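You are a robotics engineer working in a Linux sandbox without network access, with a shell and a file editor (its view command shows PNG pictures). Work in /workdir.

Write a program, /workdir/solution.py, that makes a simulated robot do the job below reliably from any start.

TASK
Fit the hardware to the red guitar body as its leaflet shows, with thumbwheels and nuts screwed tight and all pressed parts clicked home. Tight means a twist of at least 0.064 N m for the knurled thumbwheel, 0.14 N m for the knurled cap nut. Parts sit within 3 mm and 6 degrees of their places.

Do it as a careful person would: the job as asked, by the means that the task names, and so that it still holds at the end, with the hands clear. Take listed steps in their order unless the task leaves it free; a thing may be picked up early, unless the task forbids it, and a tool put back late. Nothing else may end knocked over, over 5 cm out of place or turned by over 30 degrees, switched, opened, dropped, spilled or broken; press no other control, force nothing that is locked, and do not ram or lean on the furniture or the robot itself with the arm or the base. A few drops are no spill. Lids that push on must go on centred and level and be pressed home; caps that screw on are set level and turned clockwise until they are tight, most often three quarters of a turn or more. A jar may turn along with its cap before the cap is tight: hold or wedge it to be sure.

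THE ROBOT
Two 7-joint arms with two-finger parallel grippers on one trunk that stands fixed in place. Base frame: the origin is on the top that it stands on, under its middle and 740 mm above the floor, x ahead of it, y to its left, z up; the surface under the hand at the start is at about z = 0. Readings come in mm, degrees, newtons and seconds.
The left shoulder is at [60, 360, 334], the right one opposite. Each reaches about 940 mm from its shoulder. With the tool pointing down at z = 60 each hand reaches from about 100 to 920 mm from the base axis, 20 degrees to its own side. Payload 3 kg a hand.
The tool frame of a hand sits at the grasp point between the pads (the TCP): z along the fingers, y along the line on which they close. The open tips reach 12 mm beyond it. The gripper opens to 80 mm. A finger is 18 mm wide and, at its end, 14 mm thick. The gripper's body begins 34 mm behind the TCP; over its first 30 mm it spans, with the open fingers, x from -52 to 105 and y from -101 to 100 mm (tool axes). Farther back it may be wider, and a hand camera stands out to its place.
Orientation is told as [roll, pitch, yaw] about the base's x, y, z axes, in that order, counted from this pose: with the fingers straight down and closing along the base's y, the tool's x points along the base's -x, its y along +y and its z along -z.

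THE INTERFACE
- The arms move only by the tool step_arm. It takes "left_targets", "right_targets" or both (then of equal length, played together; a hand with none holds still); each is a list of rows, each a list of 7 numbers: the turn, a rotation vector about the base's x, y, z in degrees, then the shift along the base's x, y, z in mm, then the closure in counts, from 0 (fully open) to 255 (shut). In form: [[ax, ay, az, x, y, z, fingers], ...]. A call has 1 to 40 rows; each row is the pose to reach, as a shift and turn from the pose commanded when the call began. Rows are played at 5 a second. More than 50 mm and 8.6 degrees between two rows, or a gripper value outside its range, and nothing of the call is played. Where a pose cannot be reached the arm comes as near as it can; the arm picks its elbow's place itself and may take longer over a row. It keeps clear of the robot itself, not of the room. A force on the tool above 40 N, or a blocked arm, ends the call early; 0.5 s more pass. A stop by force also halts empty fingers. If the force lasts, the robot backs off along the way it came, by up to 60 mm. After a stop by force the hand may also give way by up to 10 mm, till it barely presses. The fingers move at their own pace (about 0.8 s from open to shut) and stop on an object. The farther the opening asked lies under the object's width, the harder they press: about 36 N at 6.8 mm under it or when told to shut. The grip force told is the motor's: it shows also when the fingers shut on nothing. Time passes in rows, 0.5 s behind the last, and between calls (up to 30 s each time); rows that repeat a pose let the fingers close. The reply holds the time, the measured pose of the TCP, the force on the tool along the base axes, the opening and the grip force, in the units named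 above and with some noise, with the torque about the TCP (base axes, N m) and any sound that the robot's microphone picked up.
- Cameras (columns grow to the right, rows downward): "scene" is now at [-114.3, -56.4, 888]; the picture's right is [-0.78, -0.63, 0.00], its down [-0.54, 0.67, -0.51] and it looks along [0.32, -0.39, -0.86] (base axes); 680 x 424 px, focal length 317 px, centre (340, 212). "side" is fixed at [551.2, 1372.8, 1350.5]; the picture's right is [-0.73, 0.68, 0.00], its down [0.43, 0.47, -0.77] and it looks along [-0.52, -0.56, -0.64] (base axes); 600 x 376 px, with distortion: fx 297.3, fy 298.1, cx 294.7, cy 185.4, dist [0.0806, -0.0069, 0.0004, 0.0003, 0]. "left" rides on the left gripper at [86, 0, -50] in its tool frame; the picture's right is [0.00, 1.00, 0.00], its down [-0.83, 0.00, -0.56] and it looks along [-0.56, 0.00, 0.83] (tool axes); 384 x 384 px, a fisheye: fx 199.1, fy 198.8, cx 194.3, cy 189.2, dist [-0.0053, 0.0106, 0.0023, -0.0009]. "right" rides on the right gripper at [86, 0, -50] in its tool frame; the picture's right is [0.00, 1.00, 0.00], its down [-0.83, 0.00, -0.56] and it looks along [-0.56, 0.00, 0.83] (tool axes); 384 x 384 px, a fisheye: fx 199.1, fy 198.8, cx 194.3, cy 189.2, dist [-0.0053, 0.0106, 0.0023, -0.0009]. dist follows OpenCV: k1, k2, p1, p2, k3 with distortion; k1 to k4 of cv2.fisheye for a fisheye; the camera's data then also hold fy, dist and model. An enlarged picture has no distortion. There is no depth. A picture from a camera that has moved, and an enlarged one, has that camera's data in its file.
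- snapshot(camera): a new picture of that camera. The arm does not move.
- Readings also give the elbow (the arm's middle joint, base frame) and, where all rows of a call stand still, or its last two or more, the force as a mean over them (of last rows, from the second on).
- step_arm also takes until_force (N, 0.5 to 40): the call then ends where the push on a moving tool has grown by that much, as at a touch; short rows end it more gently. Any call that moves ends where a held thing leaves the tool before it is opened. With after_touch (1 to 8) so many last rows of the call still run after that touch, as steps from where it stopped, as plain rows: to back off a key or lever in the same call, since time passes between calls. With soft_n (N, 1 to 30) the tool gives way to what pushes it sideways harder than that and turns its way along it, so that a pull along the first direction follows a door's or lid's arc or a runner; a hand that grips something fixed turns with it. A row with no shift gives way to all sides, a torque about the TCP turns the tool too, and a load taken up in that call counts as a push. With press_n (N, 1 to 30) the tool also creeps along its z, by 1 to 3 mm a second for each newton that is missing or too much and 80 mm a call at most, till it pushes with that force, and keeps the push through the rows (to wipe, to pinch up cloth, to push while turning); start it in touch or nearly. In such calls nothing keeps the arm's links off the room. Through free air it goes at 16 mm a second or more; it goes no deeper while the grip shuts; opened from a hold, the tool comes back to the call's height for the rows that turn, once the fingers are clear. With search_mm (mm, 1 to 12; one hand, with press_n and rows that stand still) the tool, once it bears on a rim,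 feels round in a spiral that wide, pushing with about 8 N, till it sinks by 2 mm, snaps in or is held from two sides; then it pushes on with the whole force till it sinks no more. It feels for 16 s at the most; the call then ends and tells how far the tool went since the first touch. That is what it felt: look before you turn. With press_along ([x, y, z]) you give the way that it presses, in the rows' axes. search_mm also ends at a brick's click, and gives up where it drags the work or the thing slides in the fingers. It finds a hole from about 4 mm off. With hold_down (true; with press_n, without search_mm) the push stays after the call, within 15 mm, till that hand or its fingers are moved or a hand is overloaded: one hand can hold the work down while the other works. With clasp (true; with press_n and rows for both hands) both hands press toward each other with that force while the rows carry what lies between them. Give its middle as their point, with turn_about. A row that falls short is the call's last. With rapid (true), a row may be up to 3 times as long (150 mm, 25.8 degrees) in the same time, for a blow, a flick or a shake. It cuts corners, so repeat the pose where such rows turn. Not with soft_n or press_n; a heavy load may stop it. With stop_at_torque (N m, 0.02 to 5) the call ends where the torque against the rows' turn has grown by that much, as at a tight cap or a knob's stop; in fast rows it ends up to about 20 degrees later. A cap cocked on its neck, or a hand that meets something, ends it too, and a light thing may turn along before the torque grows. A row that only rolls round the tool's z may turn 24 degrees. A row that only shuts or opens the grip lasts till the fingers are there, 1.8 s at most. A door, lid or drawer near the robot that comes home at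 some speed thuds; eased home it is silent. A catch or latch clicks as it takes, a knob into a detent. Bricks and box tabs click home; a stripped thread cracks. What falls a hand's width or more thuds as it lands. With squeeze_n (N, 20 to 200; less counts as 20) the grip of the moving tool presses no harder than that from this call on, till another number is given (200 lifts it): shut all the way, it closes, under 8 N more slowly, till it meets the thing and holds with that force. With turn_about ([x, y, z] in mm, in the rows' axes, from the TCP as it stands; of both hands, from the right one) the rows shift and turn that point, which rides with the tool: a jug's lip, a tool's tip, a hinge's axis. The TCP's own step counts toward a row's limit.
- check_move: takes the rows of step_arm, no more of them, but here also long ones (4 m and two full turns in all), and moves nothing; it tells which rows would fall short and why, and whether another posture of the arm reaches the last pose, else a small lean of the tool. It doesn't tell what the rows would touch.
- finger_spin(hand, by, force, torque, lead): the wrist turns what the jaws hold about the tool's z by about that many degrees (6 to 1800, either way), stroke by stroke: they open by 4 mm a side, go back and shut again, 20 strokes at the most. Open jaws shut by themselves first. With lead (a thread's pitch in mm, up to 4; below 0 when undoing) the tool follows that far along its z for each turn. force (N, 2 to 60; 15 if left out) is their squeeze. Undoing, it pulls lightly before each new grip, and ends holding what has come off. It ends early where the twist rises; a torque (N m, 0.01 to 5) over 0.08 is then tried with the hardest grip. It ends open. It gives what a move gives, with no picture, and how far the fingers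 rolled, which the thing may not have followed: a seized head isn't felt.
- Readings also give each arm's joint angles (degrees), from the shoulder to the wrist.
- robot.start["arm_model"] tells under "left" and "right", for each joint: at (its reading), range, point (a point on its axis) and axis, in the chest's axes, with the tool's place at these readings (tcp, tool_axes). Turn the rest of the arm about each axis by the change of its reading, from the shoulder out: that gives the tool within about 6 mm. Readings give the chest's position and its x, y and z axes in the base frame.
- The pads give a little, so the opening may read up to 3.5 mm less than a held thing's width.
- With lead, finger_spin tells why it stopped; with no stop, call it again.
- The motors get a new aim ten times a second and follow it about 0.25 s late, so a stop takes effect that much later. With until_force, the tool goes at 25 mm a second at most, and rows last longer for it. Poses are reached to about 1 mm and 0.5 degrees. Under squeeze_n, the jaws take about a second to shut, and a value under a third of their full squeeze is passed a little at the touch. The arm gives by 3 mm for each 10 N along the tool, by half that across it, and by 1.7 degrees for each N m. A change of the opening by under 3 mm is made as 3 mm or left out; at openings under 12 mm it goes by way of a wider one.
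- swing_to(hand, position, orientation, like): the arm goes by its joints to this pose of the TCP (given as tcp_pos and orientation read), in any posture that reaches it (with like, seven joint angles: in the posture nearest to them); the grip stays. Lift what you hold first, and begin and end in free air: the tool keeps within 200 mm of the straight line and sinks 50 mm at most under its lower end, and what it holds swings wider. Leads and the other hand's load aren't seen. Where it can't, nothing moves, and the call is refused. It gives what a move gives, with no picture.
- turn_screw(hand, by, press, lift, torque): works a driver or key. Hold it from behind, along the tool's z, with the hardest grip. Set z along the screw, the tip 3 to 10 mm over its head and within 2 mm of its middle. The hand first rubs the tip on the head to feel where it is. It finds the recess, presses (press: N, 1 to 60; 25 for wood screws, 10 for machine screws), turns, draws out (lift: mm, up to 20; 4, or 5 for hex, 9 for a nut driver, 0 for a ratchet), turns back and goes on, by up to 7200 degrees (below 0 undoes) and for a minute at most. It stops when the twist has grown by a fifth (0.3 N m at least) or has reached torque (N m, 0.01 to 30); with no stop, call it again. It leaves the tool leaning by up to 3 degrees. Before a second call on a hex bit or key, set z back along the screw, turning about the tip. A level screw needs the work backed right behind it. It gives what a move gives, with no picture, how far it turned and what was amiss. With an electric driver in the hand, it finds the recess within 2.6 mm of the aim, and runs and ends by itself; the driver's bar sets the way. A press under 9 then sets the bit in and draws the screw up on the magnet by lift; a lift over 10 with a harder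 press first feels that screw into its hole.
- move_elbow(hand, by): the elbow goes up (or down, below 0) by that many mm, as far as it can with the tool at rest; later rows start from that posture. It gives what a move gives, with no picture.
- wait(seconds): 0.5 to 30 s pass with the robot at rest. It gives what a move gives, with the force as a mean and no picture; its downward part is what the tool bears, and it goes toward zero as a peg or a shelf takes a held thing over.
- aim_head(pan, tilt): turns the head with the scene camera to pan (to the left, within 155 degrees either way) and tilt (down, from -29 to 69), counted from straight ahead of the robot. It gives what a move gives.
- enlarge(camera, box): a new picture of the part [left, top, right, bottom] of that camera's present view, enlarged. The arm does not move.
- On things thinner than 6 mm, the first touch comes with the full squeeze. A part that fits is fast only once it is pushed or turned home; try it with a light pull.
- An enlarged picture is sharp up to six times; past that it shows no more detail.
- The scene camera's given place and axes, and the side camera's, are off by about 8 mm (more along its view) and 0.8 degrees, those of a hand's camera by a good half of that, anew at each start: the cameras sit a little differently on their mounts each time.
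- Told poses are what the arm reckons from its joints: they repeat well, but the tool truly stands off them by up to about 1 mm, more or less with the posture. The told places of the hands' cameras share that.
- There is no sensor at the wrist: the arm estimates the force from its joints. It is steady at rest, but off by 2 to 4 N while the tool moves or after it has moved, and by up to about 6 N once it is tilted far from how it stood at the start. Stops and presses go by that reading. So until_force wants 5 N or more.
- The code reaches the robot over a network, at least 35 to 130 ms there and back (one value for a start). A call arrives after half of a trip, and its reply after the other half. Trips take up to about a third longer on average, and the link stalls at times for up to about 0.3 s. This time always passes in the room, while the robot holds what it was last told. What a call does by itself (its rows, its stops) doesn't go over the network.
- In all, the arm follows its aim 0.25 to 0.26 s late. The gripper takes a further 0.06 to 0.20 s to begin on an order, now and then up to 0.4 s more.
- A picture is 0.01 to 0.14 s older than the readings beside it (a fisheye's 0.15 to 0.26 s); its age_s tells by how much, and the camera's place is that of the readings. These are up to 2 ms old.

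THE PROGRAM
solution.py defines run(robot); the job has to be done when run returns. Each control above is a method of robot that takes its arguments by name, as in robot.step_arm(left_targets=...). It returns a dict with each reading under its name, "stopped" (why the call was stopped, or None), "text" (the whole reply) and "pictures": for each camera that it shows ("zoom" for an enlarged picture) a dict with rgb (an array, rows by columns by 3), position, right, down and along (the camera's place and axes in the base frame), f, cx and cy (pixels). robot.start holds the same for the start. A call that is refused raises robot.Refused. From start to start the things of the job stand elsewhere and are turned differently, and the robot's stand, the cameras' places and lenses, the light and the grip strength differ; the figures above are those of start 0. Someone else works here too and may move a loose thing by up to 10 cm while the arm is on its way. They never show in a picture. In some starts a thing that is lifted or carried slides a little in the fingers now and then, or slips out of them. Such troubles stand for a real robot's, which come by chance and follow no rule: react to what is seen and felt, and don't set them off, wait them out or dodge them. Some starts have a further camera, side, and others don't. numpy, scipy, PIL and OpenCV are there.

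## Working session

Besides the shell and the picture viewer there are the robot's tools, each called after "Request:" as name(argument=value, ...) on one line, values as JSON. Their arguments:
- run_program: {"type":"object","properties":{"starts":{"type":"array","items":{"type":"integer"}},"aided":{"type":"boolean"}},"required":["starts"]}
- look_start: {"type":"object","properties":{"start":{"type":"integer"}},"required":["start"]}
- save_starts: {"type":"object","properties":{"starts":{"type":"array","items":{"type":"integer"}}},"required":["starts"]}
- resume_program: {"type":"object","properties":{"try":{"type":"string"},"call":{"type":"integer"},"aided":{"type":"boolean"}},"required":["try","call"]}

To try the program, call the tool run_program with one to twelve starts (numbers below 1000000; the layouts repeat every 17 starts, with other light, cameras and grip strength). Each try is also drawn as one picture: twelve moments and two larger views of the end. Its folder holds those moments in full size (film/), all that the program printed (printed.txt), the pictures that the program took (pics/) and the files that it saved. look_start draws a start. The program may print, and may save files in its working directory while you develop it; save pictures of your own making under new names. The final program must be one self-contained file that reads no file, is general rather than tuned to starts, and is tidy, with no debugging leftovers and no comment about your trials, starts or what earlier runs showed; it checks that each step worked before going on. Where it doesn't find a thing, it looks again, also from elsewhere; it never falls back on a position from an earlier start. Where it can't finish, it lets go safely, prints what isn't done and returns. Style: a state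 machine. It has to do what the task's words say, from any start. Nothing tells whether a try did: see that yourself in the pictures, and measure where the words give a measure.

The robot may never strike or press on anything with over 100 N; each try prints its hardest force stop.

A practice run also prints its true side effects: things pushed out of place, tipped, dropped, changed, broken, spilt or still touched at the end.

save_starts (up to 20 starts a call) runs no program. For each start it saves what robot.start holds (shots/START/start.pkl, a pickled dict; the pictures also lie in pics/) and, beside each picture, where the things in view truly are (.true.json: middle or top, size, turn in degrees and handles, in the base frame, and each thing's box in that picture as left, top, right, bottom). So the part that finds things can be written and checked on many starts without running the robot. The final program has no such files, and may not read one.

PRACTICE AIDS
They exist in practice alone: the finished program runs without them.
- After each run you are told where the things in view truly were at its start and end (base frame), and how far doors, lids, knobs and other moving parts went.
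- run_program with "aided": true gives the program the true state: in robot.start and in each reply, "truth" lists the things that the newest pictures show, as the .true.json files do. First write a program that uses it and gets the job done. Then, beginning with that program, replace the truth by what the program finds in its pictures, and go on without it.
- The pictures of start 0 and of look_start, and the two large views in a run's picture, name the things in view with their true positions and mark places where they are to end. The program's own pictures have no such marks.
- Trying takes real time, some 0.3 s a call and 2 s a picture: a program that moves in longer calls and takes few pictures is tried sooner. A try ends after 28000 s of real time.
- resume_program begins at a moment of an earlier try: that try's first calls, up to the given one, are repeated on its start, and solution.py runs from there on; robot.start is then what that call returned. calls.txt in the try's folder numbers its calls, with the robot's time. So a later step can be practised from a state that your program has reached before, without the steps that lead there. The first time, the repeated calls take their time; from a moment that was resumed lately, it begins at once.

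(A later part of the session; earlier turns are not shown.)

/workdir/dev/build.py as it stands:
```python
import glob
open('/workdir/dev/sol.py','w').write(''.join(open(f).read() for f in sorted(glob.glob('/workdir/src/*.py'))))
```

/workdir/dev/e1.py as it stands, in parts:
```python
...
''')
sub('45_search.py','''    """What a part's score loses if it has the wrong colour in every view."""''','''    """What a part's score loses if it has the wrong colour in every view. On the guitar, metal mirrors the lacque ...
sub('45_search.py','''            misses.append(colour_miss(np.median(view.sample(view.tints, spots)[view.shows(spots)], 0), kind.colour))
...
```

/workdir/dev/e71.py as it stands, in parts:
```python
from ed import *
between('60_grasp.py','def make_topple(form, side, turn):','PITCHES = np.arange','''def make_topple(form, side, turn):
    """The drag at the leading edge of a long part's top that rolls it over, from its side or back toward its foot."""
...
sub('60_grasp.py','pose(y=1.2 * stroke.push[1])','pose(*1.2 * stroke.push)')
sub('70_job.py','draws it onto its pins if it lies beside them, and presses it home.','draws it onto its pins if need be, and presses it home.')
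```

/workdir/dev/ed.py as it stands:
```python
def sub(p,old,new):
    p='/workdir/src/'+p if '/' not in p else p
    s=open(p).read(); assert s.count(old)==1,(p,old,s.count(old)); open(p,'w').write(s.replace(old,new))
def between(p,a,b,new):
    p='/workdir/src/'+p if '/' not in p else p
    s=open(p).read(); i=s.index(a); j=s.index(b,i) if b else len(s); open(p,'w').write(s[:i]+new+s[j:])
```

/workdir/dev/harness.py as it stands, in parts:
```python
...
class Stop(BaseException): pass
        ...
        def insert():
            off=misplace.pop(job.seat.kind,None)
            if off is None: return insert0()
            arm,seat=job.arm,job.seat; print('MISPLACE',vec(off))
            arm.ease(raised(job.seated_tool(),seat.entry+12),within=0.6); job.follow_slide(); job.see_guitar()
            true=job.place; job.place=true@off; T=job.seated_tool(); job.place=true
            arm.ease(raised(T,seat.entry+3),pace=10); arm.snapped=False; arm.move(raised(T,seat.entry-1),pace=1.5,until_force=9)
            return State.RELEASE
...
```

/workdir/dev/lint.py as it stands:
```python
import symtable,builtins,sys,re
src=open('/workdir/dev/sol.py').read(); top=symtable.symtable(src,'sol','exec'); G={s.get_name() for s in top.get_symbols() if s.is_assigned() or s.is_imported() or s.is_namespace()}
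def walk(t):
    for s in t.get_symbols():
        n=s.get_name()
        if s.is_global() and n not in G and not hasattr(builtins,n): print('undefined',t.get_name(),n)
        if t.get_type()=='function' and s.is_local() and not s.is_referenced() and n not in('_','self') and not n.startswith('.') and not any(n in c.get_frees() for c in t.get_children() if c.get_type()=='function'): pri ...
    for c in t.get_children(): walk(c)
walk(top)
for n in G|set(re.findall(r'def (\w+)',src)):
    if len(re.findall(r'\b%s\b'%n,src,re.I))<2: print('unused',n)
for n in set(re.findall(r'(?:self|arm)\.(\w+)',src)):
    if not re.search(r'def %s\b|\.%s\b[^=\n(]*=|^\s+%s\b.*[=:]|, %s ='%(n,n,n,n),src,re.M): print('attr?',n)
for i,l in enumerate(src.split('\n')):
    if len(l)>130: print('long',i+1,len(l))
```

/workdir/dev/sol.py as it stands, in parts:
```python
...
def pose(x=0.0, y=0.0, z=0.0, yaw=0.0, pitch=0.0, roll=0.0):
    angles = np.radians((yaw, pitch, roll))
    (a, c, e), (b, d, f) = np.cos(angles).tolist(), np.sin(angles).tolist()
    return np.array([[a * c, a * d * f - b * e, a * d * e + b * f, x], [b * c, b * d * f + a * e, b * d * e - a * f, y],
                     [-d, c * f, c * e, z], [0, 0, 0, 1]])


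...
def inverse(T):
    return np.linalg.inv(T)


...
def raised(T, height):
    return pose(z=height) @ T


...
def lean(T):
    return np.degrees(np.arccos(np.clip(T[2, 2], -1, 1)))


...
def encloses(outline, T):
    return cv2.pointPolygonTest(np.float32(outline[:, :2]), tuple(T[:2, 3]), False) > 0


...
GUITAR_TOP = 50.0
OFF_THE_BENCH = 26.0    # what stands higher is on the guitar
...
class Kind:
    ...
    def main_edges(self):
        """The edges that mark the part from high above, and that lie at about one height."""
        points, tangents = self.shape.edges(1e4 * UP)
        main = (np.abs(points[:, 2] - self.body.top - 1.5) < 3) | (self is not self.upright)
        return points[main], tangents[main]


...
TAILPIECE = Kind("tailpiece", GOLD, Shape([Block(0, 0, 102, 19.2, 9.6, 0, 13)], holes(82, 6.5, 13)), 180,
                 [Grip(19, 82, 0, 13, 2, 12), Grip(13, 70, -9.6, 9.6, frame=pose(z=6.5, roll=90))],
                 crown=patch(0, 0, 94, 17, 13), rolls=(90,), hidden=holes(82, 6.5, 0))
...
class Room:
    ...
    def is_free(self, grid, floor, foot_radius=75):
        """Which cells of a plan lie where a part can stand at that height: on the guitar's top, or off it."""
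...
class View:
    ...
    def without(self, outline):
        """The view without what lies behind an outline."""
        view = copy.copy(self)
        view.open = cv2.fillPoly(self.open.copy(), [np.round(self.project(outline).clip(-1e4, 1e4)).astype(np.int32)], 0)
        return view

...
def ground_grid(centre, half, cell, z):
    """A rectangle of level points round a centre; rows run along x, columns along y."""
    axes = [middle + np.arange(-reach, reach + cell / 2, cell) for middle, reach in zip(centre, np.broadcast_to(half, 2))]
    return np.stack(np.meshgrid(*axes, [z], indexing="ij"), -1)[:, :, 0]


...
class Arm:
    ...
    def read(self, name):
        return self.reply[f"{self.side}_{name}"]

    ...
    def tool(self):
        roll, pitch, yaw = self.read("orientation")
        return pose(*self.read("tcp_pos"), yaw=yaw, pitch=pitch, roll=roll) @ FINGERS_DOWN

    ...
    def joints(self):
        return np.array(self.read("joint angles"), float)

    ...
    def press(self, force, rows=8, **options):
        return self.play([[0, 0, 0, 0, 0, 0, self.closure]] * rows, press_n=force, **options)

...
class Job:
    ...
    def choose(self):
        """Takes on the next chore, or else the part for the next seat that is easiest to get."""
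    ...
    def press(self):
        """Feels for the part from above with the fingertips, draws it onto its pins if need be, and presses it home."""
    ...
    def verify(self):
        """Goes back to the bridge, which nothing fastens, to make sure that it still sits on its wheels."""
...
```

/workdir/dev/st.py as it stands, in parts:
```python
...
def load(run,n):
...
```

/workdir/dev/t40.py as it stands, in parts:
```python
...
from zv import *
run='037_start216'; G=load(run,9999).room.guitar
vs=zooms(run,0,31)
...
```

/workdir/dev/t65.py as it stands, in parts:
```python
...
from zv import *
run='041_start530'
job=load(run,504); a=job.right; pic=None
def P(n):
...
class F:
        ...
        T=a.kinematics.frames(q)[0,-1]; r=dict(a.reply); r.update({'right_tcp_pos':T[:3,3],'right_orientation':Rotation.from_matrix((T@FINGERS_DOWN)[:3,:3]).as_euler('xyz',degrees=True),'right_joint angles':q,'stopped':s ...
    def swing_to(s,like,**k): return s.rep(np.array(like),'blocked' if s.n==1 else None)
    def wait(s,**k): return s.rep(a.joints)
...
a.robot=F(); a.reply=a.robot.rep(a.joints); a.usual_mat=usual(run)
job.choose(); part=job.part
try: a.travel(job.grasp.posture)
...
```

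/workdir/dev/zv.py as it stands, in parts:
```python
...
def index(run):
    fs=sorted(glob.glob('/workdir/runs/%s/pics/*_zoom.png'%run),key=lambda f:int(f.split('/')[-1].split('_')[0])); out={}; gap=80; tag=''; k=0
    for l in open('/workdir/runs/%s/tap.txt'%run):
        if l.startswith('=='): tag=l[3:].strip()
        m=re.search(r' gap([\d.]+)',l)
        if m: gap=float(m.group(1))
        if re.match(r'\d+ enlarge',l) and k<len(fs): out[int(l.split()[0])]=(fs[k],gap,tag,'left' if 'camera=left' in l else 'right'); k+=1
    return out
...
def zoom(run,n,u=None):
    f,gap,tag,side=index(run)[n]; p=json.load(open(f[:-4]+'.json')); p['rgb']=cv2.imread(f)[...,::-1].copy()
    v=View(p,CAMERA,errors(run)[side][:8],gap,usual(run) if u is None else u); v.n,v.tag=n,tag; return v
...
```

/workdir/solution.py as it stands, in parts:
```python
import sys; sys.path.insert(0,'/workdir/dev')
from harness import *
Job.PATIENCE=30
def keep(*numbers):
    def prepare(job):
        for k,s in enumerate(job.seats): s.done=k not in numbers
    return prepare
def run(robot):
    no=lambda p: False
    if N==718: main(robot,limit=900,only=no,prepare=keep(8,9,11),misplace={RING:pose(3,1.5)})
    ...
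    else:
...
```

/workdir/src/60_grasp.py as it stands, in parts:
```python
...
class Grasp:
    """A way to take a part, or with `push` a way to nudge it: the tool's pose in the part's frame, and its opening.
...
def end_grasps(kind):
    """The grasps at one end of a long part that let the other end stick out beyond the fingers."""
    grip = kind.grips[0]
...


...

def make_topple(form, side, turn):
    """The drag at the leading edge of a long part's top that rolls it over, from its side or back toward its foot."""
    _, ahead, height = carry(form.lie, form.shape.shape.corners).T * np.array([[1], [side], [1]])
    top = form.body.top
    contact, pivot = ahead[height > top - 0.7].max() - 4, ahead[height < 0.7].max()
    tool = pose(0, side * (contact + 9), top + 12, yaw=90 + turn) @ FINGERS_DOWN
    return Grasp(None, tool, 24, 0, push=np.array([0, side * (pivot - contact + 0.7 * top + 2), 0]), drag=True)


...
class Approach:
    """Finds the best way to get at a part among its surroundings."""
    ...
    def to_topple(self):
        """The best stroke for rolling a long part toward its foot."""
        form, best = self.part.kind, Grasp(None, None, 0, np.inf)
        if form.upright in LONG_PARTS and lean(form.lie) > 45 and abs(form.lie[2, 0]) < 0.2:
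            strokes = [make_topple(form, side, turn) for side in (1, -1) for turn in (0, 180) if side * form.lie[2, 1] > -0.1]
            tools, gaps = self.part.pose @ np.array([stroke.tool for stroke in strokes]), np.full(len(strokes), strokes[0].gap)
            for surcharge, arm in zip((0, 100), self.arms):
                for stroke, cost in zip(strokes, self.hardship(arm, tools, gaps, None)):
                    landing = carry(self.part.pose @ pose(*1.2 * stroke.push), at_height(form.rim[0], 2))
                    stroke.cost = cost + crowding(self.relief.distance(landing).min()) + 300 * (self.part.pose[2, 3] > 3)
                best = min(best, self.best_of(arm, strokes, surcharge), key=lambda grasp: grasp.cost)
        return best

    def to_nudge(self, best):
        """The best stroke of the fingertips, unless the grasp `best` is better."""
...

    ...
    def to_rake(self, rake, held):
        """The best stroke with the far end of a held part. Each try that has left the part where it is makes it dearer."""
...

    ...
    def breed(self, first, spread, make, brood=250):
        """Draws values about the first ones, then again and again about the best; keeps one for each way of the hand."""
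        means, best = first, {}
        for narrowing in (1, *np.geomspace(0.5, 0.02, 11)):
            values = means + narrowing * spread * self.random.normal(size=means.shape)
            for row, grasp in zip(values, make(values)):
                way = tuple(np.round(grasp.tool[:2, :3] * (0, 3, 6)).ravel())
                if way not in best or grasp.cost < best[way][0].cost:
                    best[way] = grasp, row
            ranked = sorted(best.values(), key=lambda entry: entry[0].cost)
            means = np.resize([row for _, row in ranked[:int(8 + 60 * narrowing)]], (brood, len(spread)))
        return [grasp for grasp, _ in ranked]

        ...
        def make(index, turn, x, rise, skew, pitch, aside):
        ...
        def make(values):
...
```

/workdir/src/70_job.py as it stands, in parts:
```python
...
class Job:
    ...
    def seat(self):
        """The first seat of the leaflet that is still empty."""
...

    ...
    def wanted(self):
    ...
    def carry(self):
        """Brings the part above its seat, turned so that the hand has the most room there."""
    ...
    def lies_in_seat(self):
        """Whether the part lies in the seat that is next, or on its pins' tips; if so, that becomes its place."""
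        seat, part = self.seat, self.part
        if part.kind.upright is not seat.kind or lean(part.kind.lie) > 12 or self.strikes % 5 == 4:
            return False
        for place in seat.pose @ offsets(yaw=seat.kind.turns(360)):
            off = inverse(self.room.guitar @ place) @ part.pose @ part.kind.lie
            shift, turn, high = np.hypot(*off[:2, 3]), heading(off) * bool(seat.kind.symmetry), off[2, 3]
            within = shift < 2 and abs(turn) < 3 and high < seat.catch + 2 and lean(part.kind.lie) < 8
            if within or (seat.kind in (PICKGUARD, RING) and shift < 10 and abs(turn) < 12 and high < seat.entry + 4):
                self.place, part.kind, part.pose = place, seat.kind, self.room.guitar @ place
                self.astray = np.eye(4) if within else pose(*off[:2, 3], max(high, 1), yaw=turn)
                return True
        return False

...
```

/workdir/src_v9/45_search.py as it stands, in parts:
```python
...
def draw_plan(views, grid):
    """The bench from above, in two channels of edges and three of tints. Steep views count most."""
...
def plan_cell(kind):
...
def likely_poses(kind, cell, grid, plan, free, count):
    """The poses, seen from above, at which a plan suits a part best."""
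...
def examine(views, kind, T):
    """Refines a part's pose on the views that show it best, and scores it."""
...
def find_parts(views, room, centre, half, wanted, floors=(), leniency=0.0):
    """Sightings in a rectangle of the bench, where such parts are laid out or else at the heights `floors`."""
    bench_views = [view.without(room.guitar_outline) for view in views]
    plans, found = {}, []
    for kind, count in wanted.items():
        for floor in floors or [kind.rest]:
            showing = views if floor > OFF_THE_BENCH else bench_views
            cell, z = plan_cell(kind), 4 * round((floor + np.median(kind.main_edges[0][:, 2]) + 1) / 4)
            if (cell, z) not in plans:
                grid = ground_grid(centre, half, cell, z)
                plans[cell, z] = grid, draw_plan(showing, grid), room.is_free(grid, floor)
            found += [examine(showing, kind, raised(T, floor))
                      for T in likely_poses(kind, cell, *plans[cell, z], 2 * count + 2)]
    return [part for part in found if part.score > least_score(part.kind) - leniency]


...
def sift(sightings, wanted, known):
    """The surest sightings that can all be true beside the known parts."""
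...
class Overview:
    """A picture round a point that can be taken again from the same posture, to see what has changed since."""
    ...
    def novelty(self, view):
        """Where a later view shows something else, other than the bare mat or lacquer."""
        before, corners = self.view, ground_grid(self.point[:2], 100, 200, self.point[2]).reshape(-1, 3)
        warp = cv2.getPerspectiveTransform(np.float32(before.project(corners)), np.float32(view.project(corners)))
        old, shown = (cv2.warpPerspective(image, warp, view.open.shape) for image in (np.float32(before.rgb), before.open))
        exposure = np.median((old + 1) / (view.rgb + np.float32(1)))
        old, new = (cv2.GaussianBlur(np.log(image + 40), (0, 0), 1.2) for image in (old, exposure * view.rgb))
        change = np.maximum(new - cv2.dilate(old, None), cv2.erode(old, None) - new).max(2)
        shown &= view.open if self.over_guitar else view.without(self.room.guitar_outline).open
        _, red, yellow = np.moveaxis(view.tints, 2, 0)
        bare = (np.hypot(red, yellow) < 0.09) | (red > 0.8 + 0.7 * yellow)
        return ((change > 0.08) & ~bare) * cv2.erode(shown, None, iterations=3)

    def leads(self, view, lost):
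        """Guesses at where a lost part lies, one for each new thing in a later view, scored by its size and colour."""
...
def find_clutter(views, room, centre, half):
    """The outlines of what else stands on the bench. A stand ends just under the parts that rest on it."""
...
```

View /workdir/pics/g1.png

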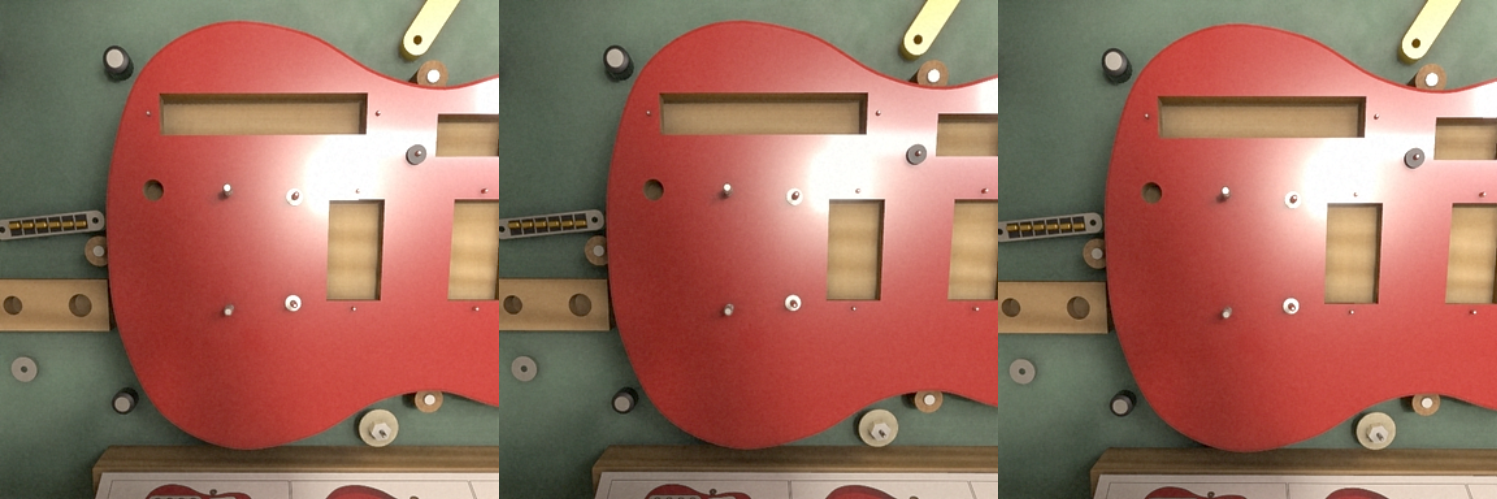

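```bash
cd /workdir; cp -r src src_v10; cd dev; cat > e101.py <<'E'
from ed import *
# glare that is clipped in both pictures is no change
sub('45_search.py','''        old, new = (cv2.GaussianBlur(np.log(image + 40), (0, 0), 1.2) for image in (old, exposure * view.rgb))
''','''        old, new = (cv2.GaussianBlur(np.log(np.minimum(image, 245 * min(1, exposure)) + 40), (0, 0), 1.2)
                    for image in (old, exposure * view.rgb))
''')
E
python3 e101.py; cd ..; cat > dev/t74.py <<'E'
import sys; sys.path.insert(0,'/workdir/dev')
from zv import *
import glob,os
# all recorded lead computations: print the new leads beside the logged ones
for run in sys.argv[1:]:
    logged={m.group(1):m.group(2) for m in re.finditer(r'leads #\d+/(\d+) ?(.*)',open('/workdir/runs/%s/log.txt'%run).read())}
    for f in sorted(glob.glob('/workdir/runs/%s/l[0-9]*.pkl'%run)):
        d=pickle.load(open(f,'rb')); job=load(run,d['b']-1)
        if job.part is None: continue
        o=Overview.__new__(Overview); o.point,o.half,o.room=d['point'],d['half'],job.room; o.view=zoom(run,d['a']); o.over_guitar=encloses(job.room.guitar_outline,pose(*o.point))
        o.parts=d['parts']; kinds={k.name:k for k in vars(sol).values() if isinstance(k,Kind)}
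        for p in o.parts:
            if not isinstance(p.kind,Tipped): p.kind=kinds[p.kind.name]
        new=' '.join('%s%.2f'%(l.pose[:3,3].round(),l.score) for l in o.leads(zoom(run,d['b']),job.part))
        old=logged.get(str(d['b']),'')
        sc=lambda s:[float(x) for x in re.findall(r'\](\d\.\d+)',s) if float(x)>.2]
        if len(sc(old))!=len(sc(new)) or any(abs(a-b)>.08 for a,b in zip(sc(old),sc(new))): print(run,d['b'],job.part.kind.name,'|',old,'|->',new)
E
python3 dev/build.py; time python3 dev/t74.py $(cd runs; ls -d 043_* 042_*) 2>&1 | cut -c1-330
```

```text
042_start627 335 black pickup | [ 173. -108.    0.]0.95 [215.  -8.  19.]0.60 |-> [ 173. -108.    0.]0.95
043_start722 163 bridge | [ 218. -243.   13.]0.67 [ 279. -222.   50.]0.79 [ 323. -291.   50.]0.71 |-> 
043_start722 431 bridge | [323.  44.  21.]0.59 [426.  59.  21.]0.14 [392.   3.  21.]0.53 [443.  16.  17.]0.05 |-> 
043_start723 407 pickup ring | [ 320. -257.   50.]0.81 [ 384. -310.   59.]0.98 [ 389. -117.    9.]0.81 |-> [ 384. -310.   59.]0.98 [ 389. -117.    9.]0.81
real	0m20.696s
user	0m18.867s
sys	0m1.837s
```

```bash
cd /workdir; cat > dev/t75.py <<'E'
import sys,resource,time; sys.path.insert(0,'/workdir/dev')
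from zv import *
run='043_start722'; job=load(run,126); room=job.room
mem=lambda t: print(t,resource.getrusage(resource.RUSAGE_SELF).ru_maxrss//1024,round(time.process_time()))
views=[zoom(run,n) for n,x in index(run).items() if x[2]=='SURVEY' and n<121]; mem('views %d'%len(views))
np.mean([view.mat for view in views], (0, 1, 2))
centre, half = carry(room.guitar, np.array([-35.0, 110, 0])), (400, 565)
s=sift(find_parts(views, room, centre, half, job.wanted),job.wanted,[]); mem('found')
print(' '.join('%s(%d,%d)%.2f'%(p.kind.name.split()[-1][:5],*p.pose[:2,3].round(),p.score) for p in s))
find_clutter(views, room, centre, half); mem('clutter'); del views
job=load(run,294); ap=Approach(job.arms,job.room,job.chores[-1],job.random); g=ap.to_nudge(Grasp(None,None,0,np.inf)); mem('nudge %.0f'%g.cost)
g=ap.to_rake(TAILPIECE,inverse(end_grasps(TAILPIECE)[0].tool)); mem('rake %.0f'%g.cost)
E
python3 dev/t75.py
cd dev; cat > e102.py <<'E'
from ed import *
between('45_search.py','''    bench_views = [view.without(room.guitar_outline) for view in views]
    plans, found''','''    return [part for part in found if part.score > least''','''    def level(search):
        kind, floor = search
        return plan_cell(kind), 4 * round((floor + np.median(kind.main_edges[0][:, 2]) + 1) / 4), floor > OFF_THE_BENCH

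    bench_views, found = [view.without(room.guitar_outline) for view in views], []
    searches = sorted(((kind, floor) for kind in wanted for floor in floors or [kind.rest]), key=level)
    for (cell, z, on_guitar), alike in itertools.groupby(searches, level):
        showing, grid = views if on_guitar else bench_views, ground_grid(centre, half, cell, z)
        plan, free = draw_plan(showing, grid), room.is_free(grid, on_guitar * GUITAR_TOP)
        found += [examine(showing, kind, raised(T, floor)) for kind, floor in alike
                  for T in likely_poses(kind, cell, grid, plan, free, 2 * wanted[kind] + 2)]
''')
sub('60_grasp.py','''            for row, grasp in zip(values, make(values)):
''','''            for row, grasp in zip(values, itertools.chain(*map(make, np.array_split(values, len(values) // 250)))):
''')
sub('60_grasp.py','''def make_topple(form, side, turn):
    """The drag at the leading edge of a long part's top that rolls it over, from its side or back toward its foot."""''','''def make_topple(form, side, turn, overlap):
    """The drag that rolls a long part over toward its foot, with a fingertip that overlaps the leading edge of its top."""''')
sub('60_grasp.py','''.max() - 4, ahead''','''.max() - overlap, ahead''')
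sub('60_grasp.py','''            strokes = [make_topple(form, side, turn) for side in (1, -1) for turn in (0, 180) if side * form.lie[2, 1] > -0.1]
''','''            strokes = [make_topple(form, side, turn, (4, 5.5, 7)[self.part.tries % 3])
                       for side in (1, -1) for turn in (0, 180) if side * form.lie[2, 1] > -0.1]
''')
sub('70_job.py','''        if part.kind.upright is not seat.kind or lean''','''        if not seat or part.kind.upright is not seat.kind or lean''')
E
cat ed.py; python3 e102.py; cd ..; python3 dev/build.py; sed -n '/^def find_parts/,/^def fit_freely/p' src/45_search.py; python3 dev/t75.py
```

```text
views 25 114 1
found 385 15
pickg(462,11)1.21 ring(357,25)1.18 thumb(476,-561)1.16 thumb(620,-612)1.15 ring(401,96)1.14 tailp(194,-227)1.14 jack(659,-667)1.02 panel(203,-631)1.02 nut(632,51)0.99 nut(582,42)0.98 picku(143,86)0.93 knob(142,-458)0.93 switc(524,-267)0.92 knob(242,-470)0.91 batte(183,-47)0.84 knob(673,-536)0.81 knob(503,-477)0.80 cap(421,-609)0.75 bridg(359,-530)0.73 picku(235,151)0.72
clutter 385 15
nudge 557 513 67
rake 212 513 79
def sub(p,old,new):
    p='/workdir/src/'+p if '/' not in p else p
    s=open(p).read(); assert s.count(old)==1,(p,old,s.count(old)); open(p,'w').write(s.replace(old,new))
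def between(p,a,b,new):
    p='/workdir/src/'+p if '/' not in p else p
    s=open(p).read(); i=s.index(a); j=s.index(b,i) if b else len(s); open(p,'w').write(s[:i]+new+s[j:])
def find_parts(views, room, centre, half, wanted, floors=(), leniency=0.0):
    """Sightings in a rectangle of the bench, where such parts are laid out or else at the heights `floors`."""
    def level(search):
        kind, floor = search
        return plan_cell(kind), 4 * round((floor + np.median(kind.main_edges[0][:, 2]) + 1) / 4), floor > OFF_THE_BENCH

    bench_views, found = [view.without(room.guitar_outline) for view in views], []
    searches = sorted(((kind, floor) for kind in wanted for floor in floors or [kind.rest]), key=level)
    for (cell, z, on_guitar), alike in itertools.groupby(searches, level):
        showing, grid = views if on_guitar else bench_views, ground_grid(centre, half, cell, z)
        plan, free = draw_plan(showing, grid), room.is_free(grid, on_guitar * GUITAR_TOP)
        found += [examine(showing, kind, raised(T, floor)) for kind, floor in alike
                  for T in likely_poses(kind, cell, grid, plan, free, 2 * wanted[kind] + 2)]
    return [part for part in found if part.score > least_score(part.kind) - leniency]


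def fit_freely(views, coarse, form, T, random):
views 25 113 1
found 315 15
pickg(462,11)1.21 ring(357,25)1.18 thumb(476,-561)1.16 thumb(620,-612)1.15 ring(401,96)1.14 tailp(194,-227)1.14 jack(659,-667)1.02 panel(203,-631)1.02 nut(632,51)0.99 nut(582,42)0.98 picku(143,86)0.93 knob(142,-458)0.93 switc(524,-267)0.92 knob(242,-470)0.91 batte(183,-47)0.84 knob(673,-536)0.81 knob(503,-477)0.80 cap(421,-609)0.75 bridg(359,-530)0.73 picku(235,151)0.72
clutter 315 15
nudge 557 315 66
rake 212 315 78
```

```bash
cd /workdir; python3 dev/build.py; python3 dev/ubd.py; python3 dev/lint.py | grep -v "unused local"; python3 dev/t65.py; grep -l "All the hardware" runs/042_*/log.txt; cat > dev/t76.py <<'E'
import sys; sys.path.insert(0,'/workdir/dev')
src=open('/workdir/dev/t65.py').read().split('job.choose()')[0]
for run in sys.argv[1:]:
    exec(src.replace("run='041_start530'","").replace('load(run,504)','load(run,9999)').replace("'blocked' if s.n==1 else None","None"))
    for s in job.seats: s.done=True
    for p in job.room.loose: p.fitted=True; p.pose=job.room.guitar@job.seats[-1].pose
    print(run,job.verify(),job.press(),a.tool[:3,3].round(),(job.room.guitar@job.place)[:3,3].round(),round(180-lean(a.tool)),a.joints.round(),a.robot.n)
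E
python3 dev/t76.py $(grep -l "All the hardware" runs/042_*/log.txt | cut -d/ -f2); wc dev/sol.py; awk 'length>130' dev/sol.py | wc -l
```

```text
attr? WALL_AHEAD
setback the swing was stopped: blocked [array([-15.31, -19.26,  -3.38, 122.09,   0.92,  57.2 ,  10.5 ])]
5
State.CHECK 63 True
The thumbwheel is not home yet (+2.1 mm, 0.12).
State.SCREW
State.CHECK
State.CHECK
runs/042_start614/log.txt
runs/042_start617/log.txt
runs/042_start619/log.txt
runs/042_start620/log.txt
runs/042_start621/log.txt
runs/042_start622/log.txt
runs/042_start627/log.txt
runs/042_start628/log.txt
  2765  18285 147610 dev/sol.py
0Traceback (most recent call last):
  File "/workdir/dev/t76.py", line 4, in <module>
    exec(src.replace("run='041_start530'","").replace('load(run,504)','load(run,9999)').replace("'blocked' if s.n==1 else None","None"))
    ~~~~^^^^^^^^^^^^^^^^^^^^^^^^^^^^^^^^^^^^^^^^^^^^^^^^^^^^^^^^^^^^^^^^^^^^^^^^^^^^^^^^^^^^^^^^^^^^^^^^^^^^^^^^^^^^^^^^^^^^^^^^^^^^^^^^
  File "<string>", line 5, in <module>
  File "/workdir/dev/st.py", line 9, in load
    fs=sorted(glob.glob('/workdir/runs/%s/s[0-9]*.pkl'%run)); f=[f for f in fs if int(f[-8:-4])<=n][-1]
                                                                ~~~~~~~~~~~~~~~~~~~~~~~~~~~~~~~~~~~^^^^
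IndexError: list index out of range
```

```bash
cd /workdir; sed -i "s/run='041_start530'\",\"\")/run='041_start530'\",\"run=%r\"%run)/" dev/t76.py; sed -i 's/^for run in sys.argv\[1:\]:/for rr in sys.argv[1:]:\n    run=rr/' dev/t76.py; sed -i "s/exec(src.replace/exec(src.replace('from zv import \*','from zv import *').replace/" dev/t76.py; cat dev/t76.py; python3 dev/t76.py 042_start614 042_start617 042_start619 042_start620 042_start621 042_start622 042_start627 042_start628
```

```text
import sys; sys.path.insert(0,'/workdir/dev')
src=open('/workdir/dev/t65.py').read().split('job.choose()')[0]
for rr in sys.argv[1:]:
    run=rr
    exec(src.replace('from zv import *','from zv import *').replace("run='041_start530'","run=%r"%run).replace('load(run,504)','load(run,9999)').replace("'blocked' if s.n==1 else None","None"))
    for s in job.seats: s.done=True
    for p in job.room.loose: p.fitted=True; p.pose=job.room.guitar@job.seats[-1].pose
    print(run,job.verify(),job.press(),a.tool[:3,3].round(),(job.room.guitar@job.place)[:3,3].round(),round(180-lean(a.tool)),a.joints.round(),a.robot.n)
042_start614 State.PRESS State.CHECK [ 380. -191.   83.] [ 380. -191.   60.] 0 [ 23.   4.   4. 162.  -1.  14.  -1.] 9
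042_start617 State.PRESS State.CHECK [ 374. -341.   84.] [ 380. -341.   60.] 12 [  7.   0.  -4. 163.   1.  29.   2.] 9
042_start619 State.PRESS State.CHECK [ 374. -441.   84.] [ 381. -441.   60.] 12 [ -9.   1.  -5. 162.  -6.  29.  -9.] 9
042_start620 State.PRESS State.CHECK [ 374. -341.   84.] [ 380. -341.   60.] 12 [  7.   0.  -3. 163.   1.  28.   2.] 9
042_start621 State.PRESS State.CHECK [ 373. -441.   84.] [ 380. -441.   60.] 12 [ -9.   1.  -5. 162.  -6.  29.  -9.] 9
042_start622 State.PRESS State.CHECK [ 373. -341.   84.] [ 380. -341.   60.] 12 [  6.   0.  -3. 163.   2.  28.   2.] 9
042_start627 State.PRESS State.CHECK [ 374. -441.   84.] [ 380. -441.   60.] 12 [ -9.   1.  -5. 162.  -6.  29.  -9.] 9
042_start628 State.PRESS State.CHECK [ 379. -541.   83.] [ 379. -541.   60.] 0 [-26.   4.  -3. 162.   1.  14. -30.] 9
```

```bash
cd /workdir; cp dev/sol.py solution.py; cp -r src src_v11; python3 -c "import ast;ast.parse(open('solution.py').read())"; grep -n "open(\|import " solution.py
```

```text
5:import copy
6:import itertools
7:from collections import Counter
8:from dataclasses import dataclass, field, replace
9:from enum import Enum
10:from functools import cache, cached_property
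12:import cv2
13:import numpy as np
14:from scipy.optimize import least_squares
15:from scipy.spatial.transform import Rotation
```

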